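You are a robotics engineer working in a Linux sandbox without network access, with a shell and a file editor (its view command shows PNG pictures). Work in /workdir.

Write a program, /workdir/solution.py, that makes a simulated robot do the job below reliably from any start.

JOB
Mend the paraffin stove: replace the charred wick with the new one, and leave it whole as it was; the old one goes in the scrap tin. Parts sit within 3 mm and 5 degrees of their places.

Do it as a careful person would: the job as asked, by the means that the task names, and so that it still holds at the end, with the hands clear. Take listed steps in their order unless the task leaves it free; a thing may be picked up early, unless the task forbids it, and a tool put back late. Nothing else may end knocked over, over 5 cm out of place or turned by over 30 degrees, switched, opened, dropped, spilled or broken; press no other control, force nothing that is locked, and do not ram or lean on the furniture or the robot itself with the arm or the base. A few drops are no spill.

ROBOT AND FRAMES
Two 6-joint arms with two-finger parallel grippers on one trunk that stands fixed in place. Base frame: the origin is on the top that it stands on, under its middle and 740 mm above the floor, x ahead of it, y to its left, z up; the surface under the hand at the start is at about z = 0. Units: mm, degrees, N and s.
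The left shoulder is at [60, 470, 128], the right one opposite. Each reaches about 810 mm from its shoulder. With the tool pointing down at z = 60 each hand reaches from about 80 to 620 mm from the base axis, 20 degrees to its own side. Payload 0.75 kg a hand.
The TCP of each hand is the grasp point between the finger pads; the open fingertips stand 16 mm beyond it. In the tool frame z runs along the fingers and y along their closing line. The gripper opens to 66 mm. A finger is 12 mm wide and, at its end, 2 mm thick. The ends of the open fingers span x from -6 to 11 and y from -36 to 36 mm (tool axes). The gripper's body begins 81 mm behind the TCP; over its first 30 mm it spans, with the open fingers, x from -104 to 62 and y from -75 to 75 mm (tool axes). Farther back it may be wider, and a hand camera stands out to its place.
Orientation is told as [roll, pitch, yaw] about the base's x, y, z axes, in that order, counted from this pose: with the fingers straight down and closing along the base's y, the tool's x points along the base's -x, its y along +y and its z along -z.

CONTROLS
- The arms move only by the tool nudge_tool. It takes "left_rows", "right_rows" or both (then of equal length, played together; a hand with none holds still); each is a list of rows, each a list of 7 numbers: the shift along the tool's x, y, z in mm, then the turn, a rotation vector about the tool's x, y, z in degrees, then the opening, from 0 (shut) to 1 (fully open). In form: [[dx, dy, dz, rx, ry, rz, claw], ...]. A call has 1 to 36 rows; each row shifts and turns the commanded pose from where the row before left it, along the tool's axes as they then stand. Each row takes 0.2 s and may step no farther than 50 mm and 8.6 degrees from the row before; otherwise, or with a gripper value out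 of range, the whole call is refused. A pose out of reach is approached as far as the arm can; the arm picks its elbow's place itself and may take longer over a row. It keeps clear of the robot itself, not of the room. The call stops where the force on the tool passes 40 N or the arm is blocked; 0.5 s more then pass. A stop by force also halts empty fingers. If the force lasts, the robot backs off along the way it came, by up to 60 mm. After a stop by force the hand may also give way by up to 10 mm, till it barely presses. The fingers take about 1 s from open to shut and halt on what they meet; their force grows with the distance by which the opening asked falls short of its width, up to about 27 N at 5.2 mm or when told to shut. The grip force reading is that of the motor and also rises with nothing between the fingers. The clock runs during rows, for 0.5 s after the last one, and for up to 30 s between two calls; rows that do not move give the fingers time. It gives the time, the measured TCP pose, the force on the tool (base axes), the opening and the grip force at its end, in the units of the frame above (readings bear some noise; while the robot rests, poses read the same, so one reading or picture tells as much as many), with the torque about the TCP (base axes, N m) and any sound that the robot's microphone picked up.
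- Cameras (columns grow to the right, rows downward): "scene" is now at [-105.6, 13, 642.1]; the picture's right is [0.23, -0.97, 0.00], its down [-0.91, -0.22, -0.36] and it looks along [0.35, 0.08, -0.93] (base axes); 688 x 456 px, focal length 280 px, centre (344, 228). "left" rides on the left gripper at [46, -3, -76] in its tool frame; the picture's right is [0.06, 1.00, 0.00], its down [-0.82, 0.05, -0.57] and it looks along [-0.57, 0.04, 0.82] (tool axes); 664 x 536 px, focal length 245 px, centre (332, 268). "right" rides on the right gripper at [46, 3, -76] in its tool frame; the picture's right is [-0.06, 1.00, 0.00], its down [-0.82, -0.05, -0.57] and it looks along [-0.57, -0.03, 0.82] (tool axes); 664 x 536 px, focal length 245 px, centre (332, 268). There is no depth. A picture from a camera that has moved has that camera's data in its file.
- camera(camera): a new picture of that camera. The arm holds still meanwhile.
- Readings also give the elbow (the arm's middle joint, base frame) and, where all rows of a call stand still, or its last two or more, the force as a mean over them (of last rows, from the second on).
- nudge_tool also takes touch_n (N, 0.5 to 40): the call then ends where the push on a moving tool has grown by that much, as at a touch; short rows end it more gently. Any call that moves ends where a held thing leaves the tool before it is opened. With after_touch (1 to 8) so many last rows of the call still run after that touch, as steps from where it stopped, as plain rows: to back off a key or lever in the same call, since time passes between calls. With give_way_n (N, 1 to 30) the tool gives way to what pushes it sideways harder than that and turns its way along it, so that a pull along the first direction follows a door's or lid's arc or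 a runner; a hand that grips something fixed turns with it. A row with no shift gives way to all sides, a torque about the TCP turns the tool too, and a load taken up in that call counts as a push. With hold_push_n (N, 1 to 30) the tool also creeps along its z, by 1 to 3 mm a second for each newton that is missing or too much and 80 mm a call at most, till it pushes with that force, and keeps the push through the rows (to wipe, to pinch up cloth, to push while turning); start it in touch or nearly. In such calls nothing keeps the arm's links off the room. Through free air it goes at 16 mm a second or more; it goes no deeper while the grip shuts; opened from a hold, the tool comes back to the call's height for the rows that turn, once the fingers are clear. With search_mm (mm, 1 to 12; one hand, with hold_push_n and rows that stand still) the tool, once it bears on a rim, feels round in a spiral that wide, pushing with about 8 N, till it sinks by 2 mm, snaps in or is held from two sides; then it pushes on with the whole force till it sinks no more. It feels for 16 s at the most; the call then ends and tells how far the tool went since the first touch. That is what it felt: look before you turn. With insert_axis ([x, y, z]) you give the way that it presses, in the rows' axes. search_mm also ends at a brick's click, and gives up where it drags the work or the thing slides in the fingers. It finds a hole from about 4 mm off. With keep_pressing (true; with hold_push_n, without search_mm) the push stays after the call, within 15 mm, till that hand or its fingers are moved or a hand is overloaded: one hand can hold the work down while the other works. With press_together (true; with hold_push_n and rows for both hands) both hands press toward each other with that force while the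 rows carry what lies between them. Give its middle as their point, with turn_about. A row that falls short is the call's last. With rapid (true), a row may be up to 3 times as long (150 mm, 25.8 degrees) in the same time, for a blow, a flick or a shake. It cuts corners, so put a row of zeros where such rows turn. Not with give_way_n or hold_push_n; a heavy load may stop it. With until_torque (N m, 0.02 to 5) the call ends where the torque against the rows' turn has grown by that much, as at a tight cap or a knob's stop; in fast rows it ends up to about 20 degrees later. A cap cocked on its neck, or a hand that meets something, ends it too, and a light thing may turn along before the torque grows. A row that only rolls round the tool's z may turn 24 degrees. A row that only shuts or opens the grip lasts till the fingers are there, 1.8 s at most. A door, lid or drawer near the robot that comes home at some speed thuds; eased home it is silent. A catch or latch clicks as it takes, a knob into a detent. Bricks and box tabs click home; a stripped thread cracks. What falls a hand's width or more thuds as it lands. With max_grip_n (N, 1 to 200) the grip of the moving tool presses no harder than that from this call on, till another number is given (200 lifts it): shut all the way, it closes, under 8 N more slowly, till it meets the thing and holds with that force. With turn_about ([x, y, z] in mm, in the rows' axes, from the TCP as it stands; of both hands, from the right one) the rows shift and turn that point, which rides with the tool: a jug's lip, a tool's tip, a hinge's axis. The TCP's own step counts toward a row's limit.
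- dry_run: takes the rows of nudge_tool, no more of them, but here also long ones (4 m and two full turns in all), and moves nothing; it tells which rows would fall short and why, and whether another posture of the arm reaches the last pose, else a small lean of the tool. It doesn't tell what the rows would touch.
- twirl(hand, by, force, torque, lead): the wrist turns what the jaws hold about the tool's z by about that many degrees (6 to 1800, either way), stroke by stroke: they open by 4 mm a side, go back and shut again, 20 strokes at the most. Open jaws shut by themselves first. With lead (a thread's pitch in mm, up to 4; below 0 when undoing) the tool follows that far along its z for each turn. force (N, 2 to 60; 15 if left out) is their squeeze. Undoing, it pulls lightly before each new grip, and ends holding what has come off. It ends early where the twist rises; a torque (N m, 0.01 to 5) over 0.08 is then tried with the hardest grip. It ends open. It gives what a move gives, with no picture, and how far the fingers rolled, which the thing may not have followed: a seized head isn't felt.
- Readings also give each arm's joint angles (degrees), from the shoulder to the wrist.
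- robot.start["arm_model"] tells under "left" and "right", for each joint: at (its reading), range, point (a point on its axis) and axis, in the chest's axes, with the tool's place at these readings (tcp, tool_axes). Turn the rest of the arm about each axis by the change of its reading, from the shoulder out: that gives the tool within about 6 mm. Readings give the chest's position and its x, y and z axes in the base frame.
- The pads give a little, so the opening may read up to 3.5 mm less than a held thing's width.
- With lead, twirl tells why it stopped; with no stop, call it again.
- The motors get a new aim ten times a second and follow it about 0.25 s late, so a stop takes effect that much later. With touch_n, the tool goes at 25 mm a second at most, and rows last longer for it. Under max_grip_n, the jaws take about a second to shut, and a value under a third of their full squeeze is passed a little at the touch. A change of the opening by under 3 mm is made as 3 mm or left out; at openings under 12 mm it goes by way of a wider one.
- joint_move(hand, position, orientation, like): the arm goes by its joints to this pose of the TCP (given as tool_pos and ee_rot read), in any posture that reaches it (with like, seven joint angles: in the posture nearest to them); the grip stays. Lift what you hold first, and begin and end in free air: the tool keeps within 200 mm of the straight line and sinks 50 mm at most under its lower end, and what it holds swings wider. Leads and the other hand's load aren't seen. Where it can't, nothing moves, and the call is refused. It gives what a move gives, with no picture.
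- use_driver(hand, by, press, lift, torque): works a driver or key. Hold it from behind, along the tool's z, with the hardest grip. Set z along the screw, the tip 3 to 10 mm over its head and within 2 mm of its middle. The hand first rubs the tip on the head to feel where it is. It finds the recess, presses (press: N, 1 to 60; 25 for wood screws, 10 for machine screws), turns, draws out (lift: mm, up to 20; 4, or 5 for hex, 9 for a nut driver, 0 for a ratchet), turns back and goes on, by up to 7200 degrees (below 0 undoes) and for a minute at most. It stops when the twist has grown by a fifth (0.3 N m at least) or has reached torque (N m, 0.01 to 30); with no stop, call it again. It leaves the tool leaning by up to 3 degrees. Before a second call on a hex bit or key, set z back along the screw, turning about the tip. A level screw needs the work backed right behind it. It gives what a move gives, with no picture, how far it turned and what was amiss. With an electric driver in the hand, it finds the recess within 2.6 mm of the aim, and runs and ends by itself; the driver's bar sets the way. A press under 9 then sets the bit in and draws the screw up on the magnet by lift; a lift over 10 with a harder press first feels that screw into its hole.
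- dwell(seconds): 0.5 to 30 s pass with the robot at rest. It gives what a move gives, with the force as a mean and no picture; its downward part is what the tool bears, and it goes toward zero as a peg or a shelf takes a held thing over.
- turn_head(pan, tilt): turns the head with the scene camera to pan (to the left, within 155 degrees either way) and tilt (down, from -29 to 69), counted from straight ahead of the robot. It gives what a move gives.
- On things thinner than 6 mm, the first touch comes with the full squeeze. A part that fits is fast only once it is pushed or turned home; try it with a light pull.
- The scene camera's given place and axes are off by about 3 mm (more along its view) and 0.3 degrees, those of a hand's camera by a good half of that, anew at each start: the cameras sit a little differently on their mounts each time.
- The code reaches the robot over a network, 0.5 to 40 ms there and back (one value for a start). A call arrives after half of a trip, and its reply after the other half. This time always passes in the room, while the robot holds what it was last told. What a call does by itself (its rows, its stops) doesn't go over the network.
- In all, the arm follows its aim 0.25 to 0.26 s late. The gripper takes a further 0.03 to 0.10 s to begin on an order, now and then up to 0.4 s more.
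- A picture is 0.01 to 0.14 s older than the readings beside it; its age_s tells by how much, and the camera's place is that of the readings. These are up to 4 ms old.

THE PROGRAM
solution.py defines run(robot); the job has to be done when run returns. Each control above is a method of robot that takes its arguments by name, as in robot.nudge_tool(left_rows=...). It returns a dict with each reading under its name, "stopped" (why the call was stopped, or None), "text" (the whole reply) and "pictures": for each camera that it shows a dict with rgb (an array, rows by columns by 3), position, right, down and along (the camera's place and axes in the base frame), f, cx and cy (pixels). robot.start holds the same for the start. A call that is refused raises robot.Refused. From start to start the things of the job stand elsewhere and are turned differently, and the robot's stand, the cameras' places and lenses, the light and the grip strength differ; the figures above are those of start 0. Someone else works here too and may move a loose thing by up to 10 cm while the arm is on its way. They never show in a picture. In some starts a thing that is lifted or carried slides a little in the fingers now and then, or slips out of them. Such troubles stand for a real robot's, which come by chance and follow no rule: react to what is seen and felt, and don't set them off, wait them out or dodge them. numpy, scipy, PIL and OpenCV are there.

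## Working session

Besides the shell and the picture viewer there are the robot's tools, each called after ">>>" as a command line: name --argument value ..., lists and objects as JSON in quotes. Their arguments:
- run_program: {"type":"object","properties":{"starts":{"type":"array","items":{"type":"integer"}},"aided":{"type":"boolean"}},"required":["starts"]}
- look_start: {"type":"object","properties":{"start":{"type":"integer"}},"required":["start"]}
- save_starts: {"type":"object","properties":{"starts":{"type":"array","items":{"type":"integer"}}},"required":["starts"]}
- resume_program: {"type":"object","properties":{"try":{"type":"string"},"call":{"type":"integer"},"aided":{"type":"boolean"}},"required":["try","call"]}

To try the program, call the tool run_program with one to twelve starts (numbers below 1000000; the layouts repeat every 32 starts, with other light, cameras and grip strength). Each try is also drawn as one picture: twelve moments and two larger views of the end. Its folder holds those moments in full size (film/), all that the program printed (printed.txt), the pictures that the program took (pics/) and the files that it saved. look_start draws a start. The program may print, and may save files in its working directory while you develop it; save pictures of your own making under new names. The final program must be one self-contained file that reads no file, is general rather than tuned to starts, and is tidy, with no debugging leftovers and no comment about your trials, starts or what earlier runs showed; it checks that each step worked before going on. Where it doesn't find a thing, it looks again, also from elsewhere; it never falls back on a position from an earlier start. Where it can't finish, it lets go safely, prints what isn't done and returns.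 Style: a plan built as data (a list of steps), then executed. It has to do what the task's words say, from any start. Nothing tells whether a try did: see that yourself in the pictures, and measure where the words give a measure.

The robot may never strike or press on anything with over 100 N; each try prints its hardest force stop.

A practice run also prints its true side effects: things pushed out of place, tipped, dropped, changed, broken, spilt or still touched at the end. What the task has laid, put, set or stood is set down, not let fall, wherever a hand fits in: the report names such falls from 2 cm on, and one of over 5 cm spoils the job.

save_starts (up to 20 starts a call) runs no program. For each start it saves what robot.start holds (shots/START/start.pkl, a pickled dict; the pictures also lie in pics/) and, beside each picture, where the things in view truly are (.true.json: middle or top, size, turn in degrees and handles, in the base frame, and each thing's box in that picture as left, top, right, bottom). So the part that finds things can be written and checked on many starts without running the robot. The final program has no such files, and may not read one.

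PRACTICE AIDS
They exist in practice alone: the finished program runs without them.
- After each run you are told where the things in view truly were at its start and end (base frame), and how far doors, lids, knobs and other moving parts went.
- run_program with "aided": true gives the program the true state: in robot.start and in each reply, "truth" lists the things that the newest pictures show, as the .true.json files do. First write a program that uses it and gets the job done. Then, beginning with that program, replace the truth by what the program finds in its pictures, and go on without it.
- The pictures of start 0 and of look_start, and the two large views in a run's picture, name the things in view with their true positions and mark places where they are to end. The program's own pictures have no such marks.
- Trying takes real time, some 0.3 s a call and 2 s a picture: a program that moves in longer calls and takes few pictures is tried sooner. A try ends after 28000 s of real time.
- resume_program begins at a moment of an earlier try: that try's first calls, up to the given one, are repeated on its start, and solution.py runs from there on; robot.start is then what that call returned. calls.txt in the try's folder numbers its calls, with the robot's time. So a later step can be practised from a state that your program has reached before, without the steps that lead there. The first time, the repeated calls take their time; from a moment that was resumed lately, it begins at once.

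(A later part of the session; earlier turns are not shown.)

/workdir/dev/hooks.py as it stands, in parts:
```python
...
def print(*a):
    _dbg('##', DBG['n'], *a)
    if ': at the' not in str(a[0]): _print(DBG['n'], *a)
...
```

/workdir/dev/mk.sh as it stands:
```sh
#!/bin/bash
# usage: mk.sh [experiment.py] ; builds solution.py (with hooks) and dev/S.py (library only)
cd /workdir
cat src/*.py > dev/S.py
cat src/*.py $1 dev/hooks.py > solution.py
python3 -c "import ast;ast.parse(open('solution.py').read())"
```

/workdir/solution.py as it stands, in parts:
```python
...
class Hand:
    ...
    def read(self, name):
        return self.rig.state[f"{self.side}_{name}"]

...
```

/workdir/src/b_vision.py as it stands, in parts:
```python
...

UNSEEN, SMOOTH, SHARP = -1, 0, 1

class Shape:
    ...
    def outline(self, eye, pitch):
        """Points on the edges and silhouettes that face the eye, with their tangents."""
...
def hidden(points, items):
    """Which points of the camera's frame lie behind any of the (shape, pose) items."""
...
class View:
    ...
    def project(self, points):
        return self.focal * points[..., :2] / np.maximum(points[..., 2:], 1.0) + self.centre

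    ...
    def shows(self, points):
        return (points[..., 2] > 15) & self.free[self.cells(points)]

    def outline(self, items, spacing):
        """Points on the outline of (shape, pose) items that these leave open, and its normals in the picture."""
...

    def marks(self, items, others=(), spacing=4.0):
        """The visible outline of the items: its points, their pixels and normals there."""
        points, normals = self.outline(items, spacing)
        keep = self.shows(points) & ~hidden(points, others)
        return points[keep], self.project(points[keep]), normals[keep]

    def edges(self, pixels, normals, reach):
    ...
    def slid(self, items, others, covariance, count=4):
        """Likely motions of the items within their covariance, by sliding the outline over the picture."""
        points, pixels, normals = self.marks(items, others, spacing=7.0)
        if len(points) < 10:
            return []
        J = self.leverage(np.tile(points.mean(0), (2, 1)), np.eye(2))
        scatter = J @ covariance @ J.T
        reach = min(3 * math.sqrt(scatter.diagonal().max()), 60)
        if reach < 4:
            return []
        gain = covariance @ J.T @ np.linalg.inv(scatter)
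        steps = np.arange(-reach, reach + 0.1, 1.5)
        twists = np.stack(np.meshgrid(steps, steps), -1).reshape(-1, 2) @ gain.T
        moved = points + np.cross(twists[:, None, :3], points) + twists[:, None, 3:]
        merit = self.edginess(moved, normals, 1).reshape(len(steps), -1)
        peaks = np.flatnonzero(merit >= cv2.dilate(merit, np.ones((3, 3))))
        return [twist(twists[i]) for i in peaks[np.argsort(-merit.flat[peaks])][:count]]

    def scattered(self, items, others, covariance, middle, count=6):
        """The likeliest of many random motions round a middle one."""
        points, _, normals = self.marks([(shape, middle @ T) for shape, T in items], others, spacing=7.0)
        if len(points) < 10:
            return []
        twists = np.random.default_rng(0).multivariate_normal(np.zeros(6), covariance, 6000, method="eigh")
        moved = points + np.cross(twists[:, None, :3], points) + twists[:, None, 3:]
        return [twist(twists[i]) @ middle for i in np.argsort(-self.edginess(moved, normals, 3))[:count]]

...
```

```bash
cd /workdir && python3 - <<'E'
import glob
for i,p in enumerate(sorted(glob.glob('src/*.py'))):
    s=open(p).read().strip('\n')+'\n'
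    open(p,'w').write(('\n\n' if i else '')+s)
E
cat src/*.py > solution.py; python3 -m pyflakes solution.py 2>&1 | head; python3 -m pycodestyle --max-line-length=120 solution.py 2>&1 | head; python3 - <<'E'
import ast,re,collections
s=open('/workdir/solution.py').read(); t=ast.parse(s)
names=[]
for n in ast.walk(t):
    if isinstance(n,(ast.FunctionDef,ast.ClassDef)): names.append(n.name)
    if isinstance(n,ast.Name) and isinstance(n.ctx,ast.Store): names.append(n.id)
    if isinstance(n,ast.Attribute) and isinstance(n.ctx,ast.Store): names.append(n.attr)
    if isinstance(n,ast.alias): names.append(n.asname or n.name)
    if isinstance(n,ast.arg): names.append(n.arg)
for n in set(names):
    if len(re.findall(r'\b'+n+r'\b',s))<2: print('unused',n)
for f in ast.walk(t):
    if isinstance(f,ast.FunctionDef):
        loads={n.id for n in ast.walk(f) if isinstance(n,ast.Name) and isinstance(n.ctx,ast.Load)}
        st={n.id for n in ast.walk(f) if isinstance(n,ast.Name) and isinstance(n.ctx,ast.Store)}|{a.arg for a in f.args.args}
        u=st-loads-{'_','self'}
        if u: print(f.name,u)
print(s.count('\n\n\n\n'), len(s.splitlines()))
E
sed -n 1,60p dev/fin.py; cat dev/hooks.py
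```

```text
python3.13: No module named pyflakes
python3.13: No module named pycodestyle
unused SMOOTH
slid {'pixels'}
0 1742
"""last true pose of each part in aided runs (relative to the new wick's axis), and any tilt events"""
import re,sys,glob
for d in sorted(glob.glob(f'/workdir/runs/{sys.argv[1]}*'),key=lambda x:int(x.split('start')[1])):
    T={};first={};odd=[];n=0;seat={}
    for l in open(d+'/debug.txt'):
        m=re.match(r'\s+T (.*) \((.*)\)',l)
        if m:
            v=eval(m[2]); T[m[1]]=v; first.setdefault(m[1],v)
            if v[4]>5: odd.append((n,m[1],v[2],v[4]))
        m=re.match(r'\s+(\d+)-(\d+) ',l)
        if m: n=int(m[2])
        m=re.match(r'## \d+ (.*): at the stove',l)
        if m:
            k={'collar':'wick collar','drum':'stove drum'}.get(m[1],m[1]); s=T['paraffin stove']; v=T[k]
            seat[k]=f"{m[1][:5]} {v[0]-s[0]},{v[1]-s[1]-9},{v[2]} y{v[3]-first[k][3]} t{v[4]}"
    print(d.split('/')[-1],'|'.join(seat.values()),'stove',T['paraffin stove'][3],odd[:6])

# ======== development hooks (never part of the final program)
import pickle as _pk, time as _tm
np.set_printoptions(precision=2, suppress=True, linewidth=220)
DBG = dict(n=0, log=[], tag='', depth=0, calls=[])
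_F, _print = [], print
def _dbg(*a):
    if not _F: _F.append(open('debug.txt', 'w'))
    _print(*a, file=_F[0], flush=True)
def print(*a):
    _dbg('##', DBG['n'], *a)
    if ': at the' not in str(a[0]): _print(DBG['n'], *a)
_call, _pic, _match = Rig.call, Rig.picture, View.match
def _c(self, name, **k):
    DBG['n'] += 1; r = _call(self, name, **k)
    DBG['calls'].append(dict(n=DBG['n'], name=name, args=k, held=[h.held and h.held.name for h in HANDS], slack=None, r={a: b for a, b in r.items() if a not in ('pictures', 'text', 'truth')}))
    if r.get('stopped'): print('   !! call', DBG['n'], 'stopped:', r['stopped'])
    for line in r['text'].split('\n'):
        if not line.startswith(('time:', 'left', 'right', 'chest', 'head pan', 'stops so far')) and line.strip() and not line.startswith(('truth', 'stopped')): print('   !! call', DBG['n'], line[:300])
    return r
def _p(self, cam):
    DBG['n'] += 1; r = self.robot.camera(camera=cam); DBG['pic'] = (DBG['n'], cam); _truth(r.get('truth')); return r['pictures'][cam]
_T = {}
def _truth(ts):
    if isinstance(ts, dict): ts = ts.get('things')
    for t in ts or ():
        p = t.get('centre') or t.get('top') or (0, 0, 0); v = (*[round(x) for x in p], round(t.get('yaw') or 0), round(t.get('tilt') or 0))
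        if _T.get(t['name']) != v: _dbg('        T', t['name'], v)
        _T[t['name']] = v
def _names(): return {id(v): k for k, v in globals().items() if isinstance(v, Shape)}
def _m(self, items, cov, others=(), **k):
    f = _match(self, items, cov, others, **k); nm = _names()
    enc = lambda its: [(nm.get(id(s)), T) for s, T in its]
    DBG['log'].append(dict(pic=DBG.get('pic'), items=enc(items), others=enc(others), cov=cov, X=f.motion, score=f.score, free=np.packbits(self.free), sum=float(self.image.sum())))
    x = untwist(f.motion); c = items[0][1][:3, 3]
    _dbg(f"        m{len(DBG['log'])-1} {DBG.get('pic')} {'+'.join(str(nm.get(id(s)))[:3] for s, _ in items)} sc {f.score:.2f} seen {f.seen:.2f} sur {f.surprise:.1f} rot {np.degrees(np.linalg.norm(x[:3])):.1f} d {carry(f.motion, c) - c}")
    return f
Rig.call, Rig.picture, View.match = _c, _p, _m
def _state(h):
    s = f"pad {carry(h.pose(), PAD).round(1)} lag {(h.pose()[:3, 3] - h.pose_at(h.aim)[:3, 3]).round(1)} F {np.round(h.read('contact_force'))} gap {h.read('finger_gap')}"
    if h.held:
        L = h.load(); s += f" load {L[:3, 3].round(1)} tilt {(L[:2, 2] * 57.3).round(1)} yaw {heading(L):.0f}"
    return s
def _trace(cls, name, hand=lambda s, a: s):
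    f = getattr(cls, name)
    def g(self, *a, **k):
        n = DBG['n']; r = f(self, *a, **k)
        if DBG['n'] > n: _dbg(f"   {n}-{DBG['n']} {hand(self, a).side[0]} {name} {r if isinstance(r, (bool, np.bool_)) else ''} {_state(hand(self, a))}")
        return r
    setattr(cls, name, g)
for _n in ('settle', 'creep', 'slide', 'shake', 'relax', 'set_gap'): _trace(Hand, _n)
for _n in ('travel', 'sight_load', 'line_up', 'push_home', 'inspect'): _trace(Job, _n, lambda s, a: a[0])
_ch = Job.choose
def _choose(s, part, step):
    m = _ch(s, part, step)
    def az(T): return round(wrapped(heading(T @ pose(rotation=FINGERS_DOWN)) - bearing(m.hand.side, T[:3, 3])))
    _dbg(f"== {DBG['n']} {part.name}->{step.target} {m.hand.side} cost {m.cost:.1f} lean {180-tilt(m.grip):.0f} az {az(part.pose@m.grip)} {az(m.goal@m.grip)} from {part.place.round()} goal {m.goal[:3,3].round(1)} yaw {heading(m.goal):.0f}")
    return m
Job.choose = _choose
HANDS = []
_hi = Hand.__init__
def _init(s, *a):
    _hi(s, *a); HANDS.append(s)
Hand.__init__ = _init
_run = run
def run(robot):
    DBG['calls'].append(dict(n=0, name='start', args={}, held=[None, None], slack=None, r={a: b for a, b in robot.start.items() if a not in ('pictures', 'text', 'truth')}))
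    try: _run(robot)
    finally: _pk.dump(DBG['calls'], open('calls.pkl', 'wb')); _pk.dump(DBG['log'], open('log.pkl', 'wb')); _dbg('cpu', _tm.process_time())
```

```bash
cd /workdir && python3 - <<'E'
p='src/b_vision.py'; s=open(p).read()
s=s.replace('''    def marks(self, items, others=(), spacing=4.0):
        """The visible outline of the items: its points, their pixels and normals there."""
        points, normals = self.outline(items, spacing)
        keep = self.shows(points) & ~hidden(points, others)
        return points[keep], self.project(points[keep]), normals[keep]
''','''    def marks(self, items, others):
        """A few points on the visible outline of the items, and its normals there."""
        points, normals = self.outline(items, 7.0)
        keep = self.shows(points) & ~hidden(points, others)
        return points[keep], normals[keep]
''')
s=s.replace("points, pixels, normals = self.marks(items, others, spacing=7.0)","points, normals = self.marks(items, others)")
s=s.replace("points, _, normals = self.marks([(shape, middle @ T) for shape, T in items], others, spacing=7.0)","points, normals = self.marks([(shape, middle @ T) for shape, T in items], others)")
s=s.replace("UNSEEN, SMOOTH, SHARP = -1, 0, 1","UNSEEN, SHARP = -1, 1  # kinds of corner; 0 is a smooth one, which shows only as a silhouette")
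open(p,'w').write(s)
E
grep -n "\.marks(" src/*.py dev/*.py | grep -v "dev/S.py" | grep -v solution_030; bash dev/mk.sh dev/x0.py; rm -rf dev/src_040; cp -r src dev/src_040
```

```text
src/b_vision.py:258:        points, normals = self.marks(items, others)
src/b_vision.py:276:        points, normals = self.marks([(shape, middle @ T) for shape, T in items], others)
dev/R.py:24:    P,uv,nn=v.marks(its,others,3.)
dev/R.py:29:    for pts,c in ((v.marks(its2,others,3.)[1] if its2 else [],(255,255,0)),(uv,(0,0,255))):
dev/fp.py:15:            if n in('LEAFLET','TANK') or len(e['items'])>1 or (e['score']<.5 and v.marks(items(e))[0].shape[0]>60): continue
```

>>> run_program --starts '[42314,43339,44364,45389,46414,47439,48464,49489,50514,51539,52564,53589]'

```text
start 42314: the program ran to its end; ended at 857 s after 656 calls; force stops 0; side effects: none; picture: runs/040_start42314/film.png
truly, at the start (base frame, mm): new wick middle [39.0, 288.0, 26.0], turned -133.0 degrees; flame spreader middle [170.0, 100.0, 204.0], turned -90.0 degrees; stove drum middle [170.0, 100.0, 158.0], turned -90.0 degrees; pan support middle [170.0, 100.0, 249.0], turned -90.0 degrees; stove scrap top [76.0, -143.0, 4.0], turned -50.0 degrees; leaflet middle [426.0, 427.0, 133.0], turned -99.0 degrees; paraffin stove middle [170.0, 91.0, 58.0], turned -90.0 degrees
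truly, at the end (base frame, mm): flame spreader middle [170.0, 100.0, 204.0], turned -90.0 degrees; stove drum middle [170.0, 100.0, 158.0], turned -92.0 degrees; pan support middle [170.0, 100.0, 249.0], turned -91.0 degrees; charred wick middle [76.0, -142.0, 30.0], turned -50.0 degrees; stove scrap top [76.0, -142.0, 4.0], turned -50.0 degrees; leaflet middle [426.0, 427.0, 133.0], turned -99.0 degrees

start 43339: the program ran to its end; ended at 942 s after 720 calls; force stops 0; side effects: none; picture: runs/040_start43339/film.png
truly, at the start (base frame, mm): new wick middle [117.0, 145.0, 26.0], turned 74.0 degrees; flame spreader middle [170.0, 0.0, 204.0], turned -90.0 degrees; stove drum middle [170.0, 0.0, 158.0], turned -90.0 degrees; pan support middle [170.0, 0.0, 249.0], turned -90.0 degrees; stove scrap top [102.0, -240.0, 4.0], turned -109.0 degrees; leaflet middle [468.0, 336.0, 133.0], turned -76.0 degrees; scrap tin middle [102.0, -240.0, 15.0], turned -109.0 degrees
truly, at the end (base frame, mm): flame spreader middle [171.0, -4.0, 204.0], turned -91.0 degrees; stove drum middle [171.0, -5.0, 158.0], turned -90.0 degrees; pan support middle [171.0, -3.0, 249.0], turned -91.0 degrees; charred wick middle [105.0, -237.0, 30.0], turned -49.0 degrees; stove scrap top [103.0, -237.0, 4.0], turned -109.0 degrees; leaflet middle [468.0, 336.0, 133.0], turned -76.0 degrees; scrap tin middle [103.0, -237.0, 15.0], turned -109.0 degrees
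663    !! call 663 stopped: stopped in row 5 (right hand): the held thing left the tool; the commanded pose is now the measured one
663 pan support: the right hand was stopped: stopped in row 5 (right hand): the held thing left the tool; the commanded pose is now the measured one
665 the pan support has slipped out

start 44364: the program ran to its end; ended at 834 s after 671 calls; force stops 0; side effects: none; picture: runs/040_start44364/film.png
truly, at the start (base frame, mm): new wick middle [9.0, 218.0, 26.0], turned 179.0 degrees; flame spreader middle [170.0, 100.0, 204.0], turned -90.0 degrees; stove drum middle [170.0, 100.0, 158.0], turned -90.0 degrees; pan support middle [170.0, 100.0, 249.0], turned -90.0 degrees; stove scrap top [60.0, -169.0, 4.0], turned -100.0 degrees; leaflet middle [465.0, 444.0, 133.0], turned -80.0 degrees; paraffin stove middle [170.0, 91.0, 58.0], turned -90.0 degrees
truly, at the end (base frame, mm): flame spreader middle [171.0, 101.0, 204.0], turned -90.0 degrees; stove drum middle [169.0, 99.0, 158.0], turned -90.0 degrees; pan support middle [170.0, 99.0, 249.0], turned -90.0 degrees; charred wick middle [61.0, -166.0, 30.0], turned -101.0 degrees; stove scrap top [60.0, -168.0, 4.0], turned -100.0 degrees; leaflet middle [465.0, 444.0, 133.0], turned -80.0 degrees

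start 45389: the program ran to its end; ended at 958 s after 777 calls; force stops 0; side effects: none; picture: runs/040_start45389/film.png
truly, at the start (base frame, mm): new wick middle [38.0, 152.0, 26.0], turned -84.0 degrees; flame spreader middle [170.0, 0.0, 204.0], turned -90.0 degrees; stove drum middle [170.0, 0.0, 158.0], turned -90.0 degrees; pan support middle [170.0, 0.0, 249.0], turned -90.0 degrees; stove scrap top [9.0, -265.0, 4.0], turned -92.0 degrees; leaflet middle [419.0, 382.0, 133.0], turned -85.0 degrees
truly, at the end (base frame, mm): flame spreader middle [171.0, -1.0, 204.0], turned -93.0 degrees; stove drum middle [170.0, -1.0, 158.0], turned -85.0 degrees; pan support middle [171.0, -1.0, 249.0], turned -91.0 degrees; charred wick middle [7.0, -267.0, 30.0], turned 0.0 degrees; stove scrap top [9.0, -265.0, 4.0], turned -92.0 degrees; leaflet middle [419.0, 382.0, 133.0], turned -85.0 degrees; scrap tin middle [9.0, -265.0, 15.0], turned -92.0 degrees

start 46414: the program ran to its end; ended at 821 s after 645 calls; force stops 0; side effects: none; picture: runs/040_start46414/film.png
truly, at the start (base frame, mm): new wick middle [183.0, 285.0, 26.0], turned -157.0 degrees; flame spreader middle [170.0, 100.0, 204.0], turned -90.0 degrees; stove drum middle [170.0, 100.0, 158.0], turned -90.0 degrees; pan support middle [170.0, 100.0, 249.0], turned -90.0 degrees; stove scrap top [142.0, -279.0, 4.0], turned -117.0 degrees; leaflet middle [406.0, 478.0, 133.0], turned -74.0 degrees; scrap tin middle [142.0, -279.0, 15.0], turned -117.0 degrees; paraffin stove middle [170.0, 91.0, 58.0], turned -90.0 degrees
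truly, at the end (base frame, mm): flame spreader middle [171.0, 99.0, 204.0], turned -90.0 degrees; stove drum middle [171.0, 98.0, 158.0], turned -89.0 degrees; pan support middle [170.0, 99.0, 249.0], turned -90.0 degrees; charred wick middle [143.0, -276.0, 30.0], turned -44.0 degrees; stove scrap top [142.0, -278.0, 4.0], turned -117.0 degrees; leaflet middle [406.0, 478.0, 133.0], turned -74.0 degrees; scrap tin middle [142.0, -278.0, 15.0], turned -117.0 degrees
298 the collar has been moved

start 47439: the program ran to its end; ended at 800 s after 626 calls; force stops 0; side effects: none; picture: runs/040_start47439/film.png
truly, at the start (base frame, mm): new wick middle [51.0, 279.0, 26.0], turned -122.0 degrees; flame spreader middle [170.0, 100.0, 204.0], turned -90.0 degrees; stove drum middle [170.0, 100.0, 158.0], turned -90.0 degrees; pan support middle [170.0, 100.0, 249.0], turned -90.0 degrees; stove scrap top [83.0, -172.0, 4.0], turned -105.0 degrees; leaflet middle [452.0, 393.0, 133.0], turned -81.0 degrees; paraffin stove middle [170.0, 91.0, 58.0], turned -90.0 degrees
truly, at the end (base frame, mm): flame spreader middle [171.0, 98.0, 204.0], turned -93.0 degrees; stove drum middle [171.0, 100.0, 158.0], turned -88.0 degrees; pan support middle [170.0, 101.0, 249.0], turned -90.0 degrees; charred wick middle [84.0, -170.0, 30.0], turned -105.0 degrees; stove scrap top [83.0, -172.0, 4.0], turned -105.0 degrees; leaflet middle [452.0, 393.0, 133.0], turned -81.0 degrees

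start 48464: the program ran to its end; ended at 1373 s after 1118 calls; force stops 0; side effects: none; picture: runs/040_start48464/film.png
truly, at the start (base frame, mm): new wick middle [35.0, 267.0, 26.0], turned -151.0 degrees; flame spreader middle [170.0, 100.0, 204.0], turned -90.0 degrees; stove drum middle [170.0, 100.0, 158.0], turned -90.0 degrees; pan support middle [170.0, 100.0, 249.0], turned -90.0 degrees; stove scrap top [57.0, -238.0, 4.0], turned -63.0 degrees; leaflet middle [385.0, 458.0, 133.0], turned -107.0 degrees; paraffin stove middle [170.0, 91.0, 58.0], turned -90.0 degrees
truly, at the end (base frame, mm): flame spreader middle [172.0, 98.0, 204.0], turned -90.0 degrees; stove drum middle [171.0, 98.0, 158.0], turned -98.0 degrees; pan support middle [171.0, 99.0, 249.0], turned -91.0 degrees; charred wick middle [56.0, -236.0, 30.0], turned -52.0 degrees; stove scrap top [57.0, -237.0, 4.0], turned -63.0 degrees; leaflet middle [385.0, 458.0, 133.0], turned -107.0 degrees; scrap tin middle [57.0, -237.0, 15.0], turned -63.0 degrees
73    !! call 73 stopped: stopped in row 3 (left hand): the held thing left the tool; the commanded pose is now the measured one
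73 drum: the left hand was stopped: stopped in row 3 (left hand): the held thing left the tool; the commanded pose is now the measured one
75 the drum has slipped out
294 collar: the charred wick comes along with it
315    !! call 315 stopped: stopped in row 1 (right hand): the held thing left the tool; the commanded pose is now the measured one
315 collar: the right hand was stopped: stopped in row 1 (right hand): the held thing left the tool; the commanded pose is now the measured one
317 the collar has slipped out
469    !! call 469 stopped: stopped in row 5 (right hand): the held thing left the tool; the commanded pose is now the measured one
469 collar: the right hand was stopped: stopped in row 5 (right hand): the held thing left the tool; the commanded pose is now the measured one
471 the collar has slipped out
945 drum: it doesn't go onto its seat

start 49489: the program ran to its end; ended at 910 s after 727 calls; force stops 0; side effects: none; picture: runs/040_start49489/film.png
truly, at the start (base frame, mm): new wick middle [21.0, 210.0, 26.0], turned -65.0 degrees; flame spreader middle [170.0, 0.0, 204.0], turned -90.0 degrees; stove drum middle [170.0, 0.0, 158.0], turned -90.0 degrees; pan support middle [170.0, 0.0, 249.0], turned -90.0 degrees; stove scrap top [74.0, -277.0, 4.0], turned -106.0 degrees; leaflet middle [478.0, 199.0, 133.0], turned -92.0 degrees; scrap tin middle [74.0, -277.0, 15.0], turned -106.0 degrees
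truly, at the end (base frame, mm): flame spreader middle [171.0, 0.0, 204.0], turned -90.0 degrees; stove drum middle [171.0, 0.0, 158.0], turned -89.0 degrees; pan support middle [172.0, 0.0, 249.0], turned -90.0 degrees; charred wick middle [73.0, -279.0, 30.0], turned -16.0 degrees; stove scrap top [74.0, -275.0, 4.0], turned -107.0 degrees; scrap tin middle [74.0, -275.0, 15.0], turned -107.0 degrees; leaflet middle [478.0, 199.0, 133.0], turned -92.0 degrees
396 collar: it isn't in its place

start 50514: the program ran to its end; ended at 1082 s after 873 calls; force stops 0; side effects: none; picture: runs/040_start50514/film.png
truly, at the start (base frame, mm): new wick middle [9.0, 291.0, 26.0], turned -138.0 degrees; flame spreader middle [170.0, 100.0, 204.0], turned -90.0 degrees; stove drum middle [170.0, 100.0, 158.0], turned -90.0 degrees; pan support middle [170.0, 100.0, 249.0], turned -90.0 degrees; stove scrap top [117.0, -297.0, 4.0], turned -104.0 degrees; leaflet middle [394.0, 464.0, 133.0], turned -88.0 degrees; scrap tin middle [117.0, -297.0, 15.0], turned -104.0 degrees; paraffin stove middle [170.0, 91.0, 58.0], turned -90.0 degrees
truly, at the end (base frame, mm): flame spreader middle [171.0, 100.0, 204.0], turned -90.0 degrees; stove drum middle [170.0, 98.0, 158.0], turned -91.0 degrees; pan support middle [170.0, 99.0, 249.0], turned -90.0 degrees; charred wick middle [118.0, -298.0, 30.0], turned -44.0 degrees; stove scrap top [117.0, -297.0, 4.0], turned -104.0 degrees; leaflet middle [394.0, 464.0, 133.0], turned -88.0 degrees; scrap tin middle [117.0, -297.0, 15.0], turned -104.0 degrees
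268 collar: the charred wick comes along with it

start 51539: the program ran to its end; ended at 964 s after 763 calls; force stops 0; side effects: none; picture: runs/040_start51539/film.png
truly, at the start (base frame, mm): new wick middle [187.0, 262.0, 26.0], turned 176.0 degrees; flame spreader middle [170.0, 100.0, 204.0], turned -90.0 degrees; stove drum middle [170.0, 100.0, 158.0], turned -90.0 degrees; pan support middle [170.0, 100.0, 249.0], turned -90.0 degrees; stove scrap top [50.0, -246.0, 4.0], turned -123.0 degrees; leaflet middle [455.0, 497.0, 133.0], turned -90.0 degrees; paraffin stove middle [170.0, 91.0, 58.0], turned -90.0 degrees
truly, at the end (base frame, mm): flame spreader middle [171.0, 100.0, 204.0], turned -90.0 degrees; stove drum middle [170.0, 99.0, 158.0], turned -88.0 degrees; pan support middle [170.0, 99.0, 249.0], turned -91.0 degrees; charred wick middle [52.0, -245.0, 30.0], turned -33.0 degrees; stove scrap top [50.0, -245.0, 4.0], turned -123.0 degrees; leaflet middle [455.0, 497.0, 133.0], turned -90.0 degrees; scrap tin middle [50.0, -245.0, 15.0], turned -123.0 degrees
698 pan support: it isn't in its place

start 52564: the program ran to its end; ended at 842 s after 643 calls; force stops 0; side effects: none; picture: runs/040_start52564/film.png
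truly, at the start (base frame, mm): new wick middle [177.0, 205.0, 26.0], turned 154.0 degrees; flame spreader middle [170.0, 0.0, 204.0], turned -90.0 degrees; stove drum middle [170.0, 0.0, 158.0], turned -90.0 degrees; pan support middle [170.0, 0.0, 249.0], turned -90.0 degrees; stove scrap top [112.0, -239.0, 4.0], turned -75.0 degrees; leaflet middle [402.0, 396.0, 133.0], turned -97.0 degrees; scrap tin middle [112.0, -239.0, 15.0], turned -75.0 degrees
truly, at the end (base frame, mm): flame spreader middle [172.0, -2.0, 204.0], turned -90.0 degrees; stove drum middle [172.0, -3.0, 158.0], turned -102.0 degrees; pan support middle [172.0, -2.0, 249.0], turned -90.0 degrees; charred wick middle [113.0, -237.0, 30.0], turned -46.0 degrees; stove scrap top [112.0, -239.0, 4.0], turned -75.0 degrees; leaflet middle [402.0, 396.0, 133.0], turned -97.0 degrees; scrap tin middle [112.0, -239.0, 15.0], turned -75.0 degrees
532 drum: it isn't in its place

start 53589: the program ran to its end; ended at 812 s after 657 calls; force stops 0; side effects: none; picture: runs/040_start53589/film.png
truly, at the start (base frame, mm): new wick middle [31.0, 258.0, 26.0], turned -79.0 degrees; flame spreader middle [170.0, 100.0, 204.0], turned -90.0 degrees; stove drum middle [170.0, 100.0, 158.0], turned -90.0 degrees; pan support middle [170.0, 100.0, 249.0], turned -90.0 degrees; stove scrap top [157.0, -179.0, 4.0], turned -75.0 degrees; leaflet middle [426.0, 513.0, 133.0], turned -92.0 degrees
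truly, at the end (base frame, mm): flame spreader middle [171.0, 97.0, 204.0], turned -90.0 degrees; stove drum middle [170.0, 97.0, 158.0], turned -87.0 degrees; pan support middle [170.0, 98.0, 249.0], turned -89.0 degrees; charred wick middle [154.0, -180.0, 30.0], turned -119.0 degrees; stove scrap top [157.0, -179.0, 4.0], turned -75.0 degrees; leaflet middle [426.0, 513.0, 133.0], turned -92.0 degrees; scrap tin middle [157.0, -179.0, 15.0], turned -75.0 degrees
```

View /workdir/runs/040_start43339/film.png

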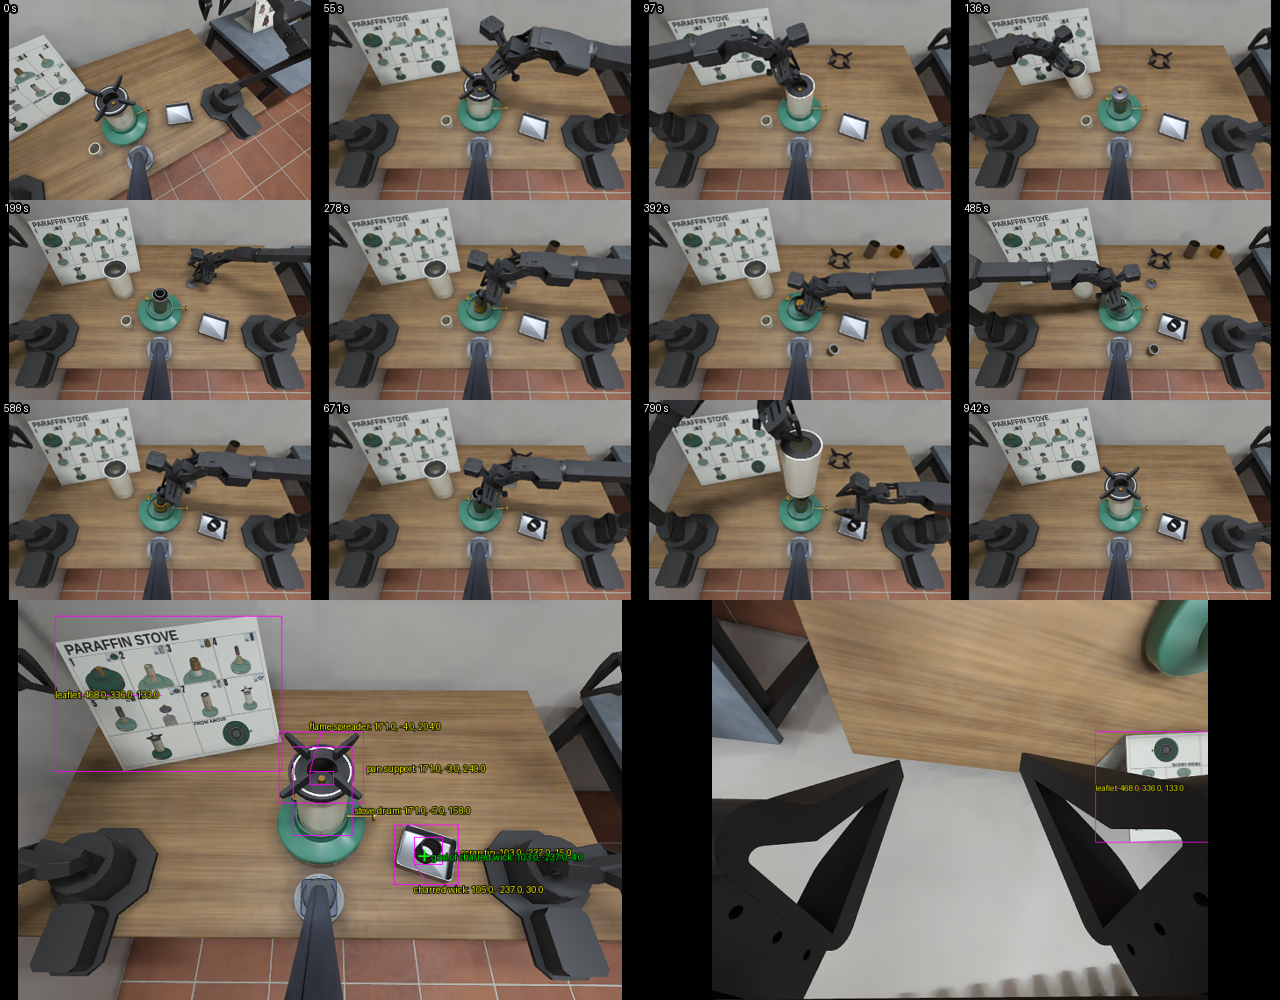

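```bash
cd /workdir && grep -E "scene.*TAN|^==|^##" runs/040_start43339/debug.txt | cut -c1-190
```

```text
        m6 (13, 'scene') TAN+SUP+DRU sc 0.77 seen 1.00 sur 0.2 rot 0.1 d [-0.04 -0.58 -1.41]
== 13 pan support->table right cost 3.3 lean 30 az -26 8 from [174.   0. 232.] goal [ 500. -230.    0.] yaw -15
        m17 (34, 'scene') TAN+DRU+OUT sc 0.71 seen 0.95 sur 0.1 rot 0.1 d [ 0.08 -0.19  0.04]
## 46 pan support: at the table
        m22 (47, 'scene') TAN+DRU+OUT sc 0.71 seen 0.95 sur 0.1 rot 0.1 d [-0.02 -0.31  0.18]
== 48 drum->table left cost 2.0 lean 35 az -3 -1 from [174.   0.  72.] goal [300. 190.   0.] yaw 30
        m34 (82, 'scene') TAN+OUT+COL sc 0.70 seen 0.85 sur 0.1 rot 0.1 d [ 0.05  0.06 -0.52]
## 96 drum: at the table
        m40 (97, 'scene') TAN+OUT+COL sc 0.70 seen 0.85 sur 0.2 rot 0.1 d [ 0.03  0.   -0.42]
== 98 flame spreader->table right cost 2.6 lean 30 az -2 28 from [174.   0. 187.] goal [ 340. -170.    0.] yaw 0
        m53 (116, 'scene') TAN+OUT+COL sc 0.69 seen 0.94 sur 0.6 rot 0.2 d [ 0.2  -0.07 -0.9 ]
## 134 flame spreader: at the table
        m60 (135, 'scene') TAN+OUT+COL sc 0.69 seen 0.94 sur 0.5 rot 0.2 d [ 0.1  -0.06 -0.95]
== 135 outer flame tube->table right cost 2.6 lean 30 az -2 -7 from [174.   0. 102.] goal [ 550. -410.    0.] yaw -75
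        m74 (164, 'scene') TAN+COL+CHA sc 0.73 seen 0.84 sur 0.2 rot 0.1 d [ 0.18 -0.06 -0.62]
## 179 outer flame tube: at the table
        m82 (180, 'scene') TAN+COL+CHA sc 0.72 seen 0.84 sur 0.2 rot 0.1 d [ 0.07 -0.04 -0.61]
== 180 inner flame tube->table right cost 2.7 lean 30 az -2 20 from [174.   0. 116.] goal [   0. -130.    0.] yaw 45
        m97 (197, 'scene') TAN+COL+CHA sc 0.72 seen 1.00 sur 0.1 rot 0.1 d [ 0.16 -0.01 -0.49]
## 211 inner flame tube: at the table
        m106 (212, 'scene') TAN+COL+CHA sc 0.72 seen 1.00 sur 0.1 rot 0.1 d [ 0.07 -0.01 -0.45]
== 212 collar->table right cost 3.3 lean 30 az -2 -3 from [174.   0.  72.] goal [ 550. -570.    0.] yaw -90
        m123 (240, 'scene') TAN+CHA sc 0.73 seen 1.00 sur 0.2 rot 0.0 d [ 1.28 -0.05 -0.66]
## 255 collar: at the table
        m133 (256, 'scene') TAN+CHA sc 0.73 seen 1.00 sur 0.2 rot 0.0 d [ 1.18 -0.03 -0.62]
== 256 charred wick->scrap tin right cost 2.0 lean 30 az -2 36 from [174.   0.  72.] goal [ 103.8 -237.3    4. ] yaw 40
## 293 charred wick: at the scrap tin
        m152 (294, 'scene') TAN sc 0.77 seen 1.00 sur 0.2 rot 0.0 d [ 1.19  0.08 -0.46]
== 295 new wick->stove left cost 2.4 lean 25 az 4 1 from [124. 148.   0.] goal [174.    0.4  72. ] yaw -0
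## 350 new wick: at the stove
        m180 (351, 'scene') TAN+WIC sc 0.71 seen 0.17 sur 0.9 rot 0.0 d [ 3.29 -0.63  0.03]
== 352 collar->stove right cost 0.5 lean 30 az -3 -2 from [ 552. -570.   -0.] goal [174.    0.4  72. ] yaw -0
## 403 collar: at the stove
        m207 (404, 'scene') TAN+COL+WIC sc 0.75 seen 0.33 sur 0.8 rot 0.0 d [ 3.03 -0.23  0.35]
== 404 inner flame tube->stove right cost 1.2 lean 30 az 20 -2 from [  -1. -126.    0.] goal [174.    0.4 116. ] yaw -0
## 450 inner flame tube: at the stove
        m233 (451, 'scene') TAN+COL+WIC sc 0.74 seen 0.61 sur 0.9 rot 0.1 d [ 3.22 -0.48 -0.27]
== 451 outer flame tube->stove right cost 0.4 lean 30 az -7 -2 from [ 548. -411.   -0.] goal [174.    0.4 102. ] yaw -0
## 524 outer flame tube: at the stove
        m264 (525, 'scene') TAN+OUT+COL sc 0.74 seen 0.63 sur 1.0 rot 0.1 d [ 3.24 -0.56 -0.6 ]
== 525 flame spreader->stove right cost 1.6 lean 30 az 28 -2 from [ 342. -167.    0.] goal [174.    0.4 187. ] yaw -0
## 573 flame spreader: at the stove
        m288 (574, 'scene') TAN+OUT+COL sc 0.73 seen 0.77 sur 1.1 rot 0.1 d [ 3.32 -0.6  -0.81]
== 575 drum->stove left cost 0.2 lean 35 az -1 -3 from [301. 189.   0.] goal [174.    0.4  72. ] yaw -0
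## 643 drum: at the stove
        m323 (644, 'scene') TAN+DRU+OUT sc 0.70 seen 0.80 sur 1.3 rot 0.2 d [ 3.16 -0.76 -1.18]
== 645 pan support->stove right cost 1.7 lean 30 az 8 -26 from [ 500. -231.    0.] goal [174.    0.4 232. ] yaw -0
## 663    !! call 663 stopped: stopped in row 5 (right hand): the held thing left the tool; the commanded pose is now the measured one
## 663 pan support: the right hand was stopped: stopped in row 5 (right hand): the held thing left the tool; the commanded pose is now the measured one
## 665 the pan support has slipped out
        m334 (670, 'scene') TAN+DRU+OUT sc 0.71 seen 0.96 sur 1.4 rot 0.2 d [ 3.28 -0.62 -0.11]
== 670 pan support->stove right cost 1.8 lean 30 az 8 -26 from [ 496. -232.   -0.] goal [174.    0.4 232. ] yaw -0
## 719 pan support: at the stove
```

```bash
cd /workdir && grep -h -E "has been moved|isn't in its place" runs/0{2[2-9],30,33,40}*/printed.txt | sed -E 's/^[0-9]+ //' | sort | uniq -c | sort -rn; grep -E "^==|^##" runs/040_start46414/debug.txt | cut -c1-150 | sed -n 9,22p; grep -E "^==|^##" runs/040_start48464/debug.txt | cut -c1-170
```

```text
      4 the outer flame tube has been moved
      3 collar: it isn't in its place
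      2 the collar has been moved
      2 pan support: it isn't in its place
      2 new wick: it isn't in its place
      2 flame spreader: it isn't in its place
      1 the new wick has been moved
      1 the flame spreader has been moved
      1 outer flame tube: it isn't in its place
      1 drum: it isn't in its place
      1 charred wick: it isn't in its place
== 179 inner flame tube->table right cost 2.4 lean 30 az -3 -3 from [173. 102. 116.] goal [ 520. -320.    0.] yaw -60
## 217 inner flame tube: at the table
== 218 collar->table right cost 3.2 lean 30 az -3 -1 from [173. 102.  72.] goal [ 560. -460.    0.] yaw -75
## 256 collar: at the table
== 257 charred wick->scrap tin right cost 2.3 lean 30 az -3 58 from [173. 102.  72.] goal [ 147.1 -277.1    4. ] yaw 48
## 297 charred wick: at the scrap tin
## 298 the collar has been moved
== 299 new wick->stove left cost 2.2 lean 30 az -51 -2 from [188. 290.   0.] goal [173.4 102.4  72. ] yaw 30
## 339 new wick: at the stove
== 341 collar->stove right cost 0.2 lean 30 az -1 -3 from [ 571. -460.    0.] goal [173.4 102.4  72. ] yaw 0
## 388 collar: at the stove
== 389 inner flame tube->stove right cost 0.3 lean 30 az -3 -3 from [ 521. -319.    0.] goal [173.4 102.4 116. ] yaw 0
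## 438 inner flame tube: at the stove
== 439 outer flame tube->stove right cost 1.2 lean 30 az 16 -3 from [ 160. -108.    0.] goal [173.4 102.4 102. ] yaw 0
== 13 pan support->table right cost 3.8 lean 30 az -29 3 from [172. 102. 232.] goal [400. -90.   0.] yaw 0
## 51 pan support: at the table
== 53 drum->table left cost 3.5 lean 35 az 3 35 from [172. 102.  72.] goal [520. 180.   0.] yaw 75
## 73    !! call 73 stopped: stopped in row 3 (left hand): the held thing left the tool; the commanded pose is now the measured one
## 73 drum: the left hand was stopped: stopped in row 3 (left hand): the held thing left the tool; the commanded pose is now the measured one
## 75 the drum has slipped out
== 80 drum->table left cost 3.6 lean 35 az 18 35 from [164.  97.  82.] goal [520. 180.   0.] yaw 60
## 128 drum: at the table
== 131 flame spreader->table right cost 2.7 lean 30 az -4 -34 from [172. 102. 187.] goal [ 240. -100.    0.] yaw -45
## 161 flame spreader: at the table
== 162 outer flame tube->table right cost 2.2 lean 30 az -4 2 from [172. 102. 102.] goal [ 510. -230.    0.] yaw -45
## 210 outer flame tube: at the table
== 211 inner flame tube->table right cost 2.3 lean 30 az -4 -20 from [172. 102. 116.] goal [130. -90.   0.] yaw -15
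## 247 inner flame tube: at the table
== 248 collar->table right cost 3.1 lean 30 az -4 5 from [172. 102.  72.] goal [ 550. -380.    0.] yaw -60
## 294 collar: the charred wick comes along with it
== 299 collar->table right cost 3.8 lean 30 az 26 5 from [171. 101.  72.] goal [ 550. -380.    0.] yaw -90
## 315    !! call 315 stopped: stopped in row 1 (right hand): the held thing left the tool; the commanded pose is now the measured one
## 315 collar: the right hand was stopped: stopped in row 1 (right hand): the held thing left the tool; the commanded pose is now the measured one
## 317 the collar has slipped out
== 325 collar->table right cost 4.0 lean 30 az -34 5 from [173. 104.  72.] goal [ 550. -380.    0.] yaw -30
## 369 collar: at the table
== 370 charred wick->scrap tin right cost 2.8 lean 25 az -34 -4 from [172. 102.  72.] goal [  56.8 -233.3    4. ] yaw 42
## 408 charred wick: at the scrap tin
== 410 new wick->stove left cost 2.4 lean 30 az 67 -2 from [ 36. 270.   0.] goal [171.7 102.2  72. ] yaw -45
## 452 new wick: at the stove
== 454 collar->stove right cost 1.5 lean 30 az 4 -34 from [ 551. -379.   -0.] goal [171.7 102.2  72. ] yaw -0
## 469    !! call 469 stopped: stopped in row 5 (right hand): the held thing left the tool; the commanded pose is now the measured one
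## 469 collar: the right hand was stopped: stopped in row 5 (right hand): the held thing left the tool; the commanded pose is now the measured one
## 471 the collar has slipped out
== 476 collar->stove right cost 1.8 lean 30 az 7 -34 from [ 542. -379.   -0.] goal [171.7 102.2  72. ] yaw -0
## 525 collar: at the stove
== 526 inner flame tube->stove right cost 1.5 lean 25 az -4 11 from [129. -89.   0.] goal [171.7 102.2 116. ] yaw -0
## 592 inner flame tube: at the stove
== 593 outer flame tube->stove right cost 0.3 lean 30 az 2 -4 from [ 512. -229.   -0.] goal [171.7 102.2 102. ] yaw -0
## 655 outer flame tube: at the stove
== 656 flame spreader->stove right cost 1.8 lean 30 az -34 -4 from [242. -99.   0.] goal [171.7 102.2 187. ] yaw -0
## 687 flame spreader: at the stove
== 689 drum->stove left cost 2.5 lean 35 az 49 32 from [519. 182.  -0.] goal [171.7 102.2  72. ] yaw -0
## 945 drum: it doesn't go onto its seat
== 968 drum->stove left cost 2.0 lean 29 az 33 33 from [176. 103.  90.] goal [171.7 102.2  72. ] yaw -0
## 1074 drum: at the stove
== 1076 pan support->stove right cost 2.6 lean 30 az 3 -29 from [398. -88.  -0.] goal [171.7 102.2 232. ] yaw -0
## 1117 pan support: at the stove
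```

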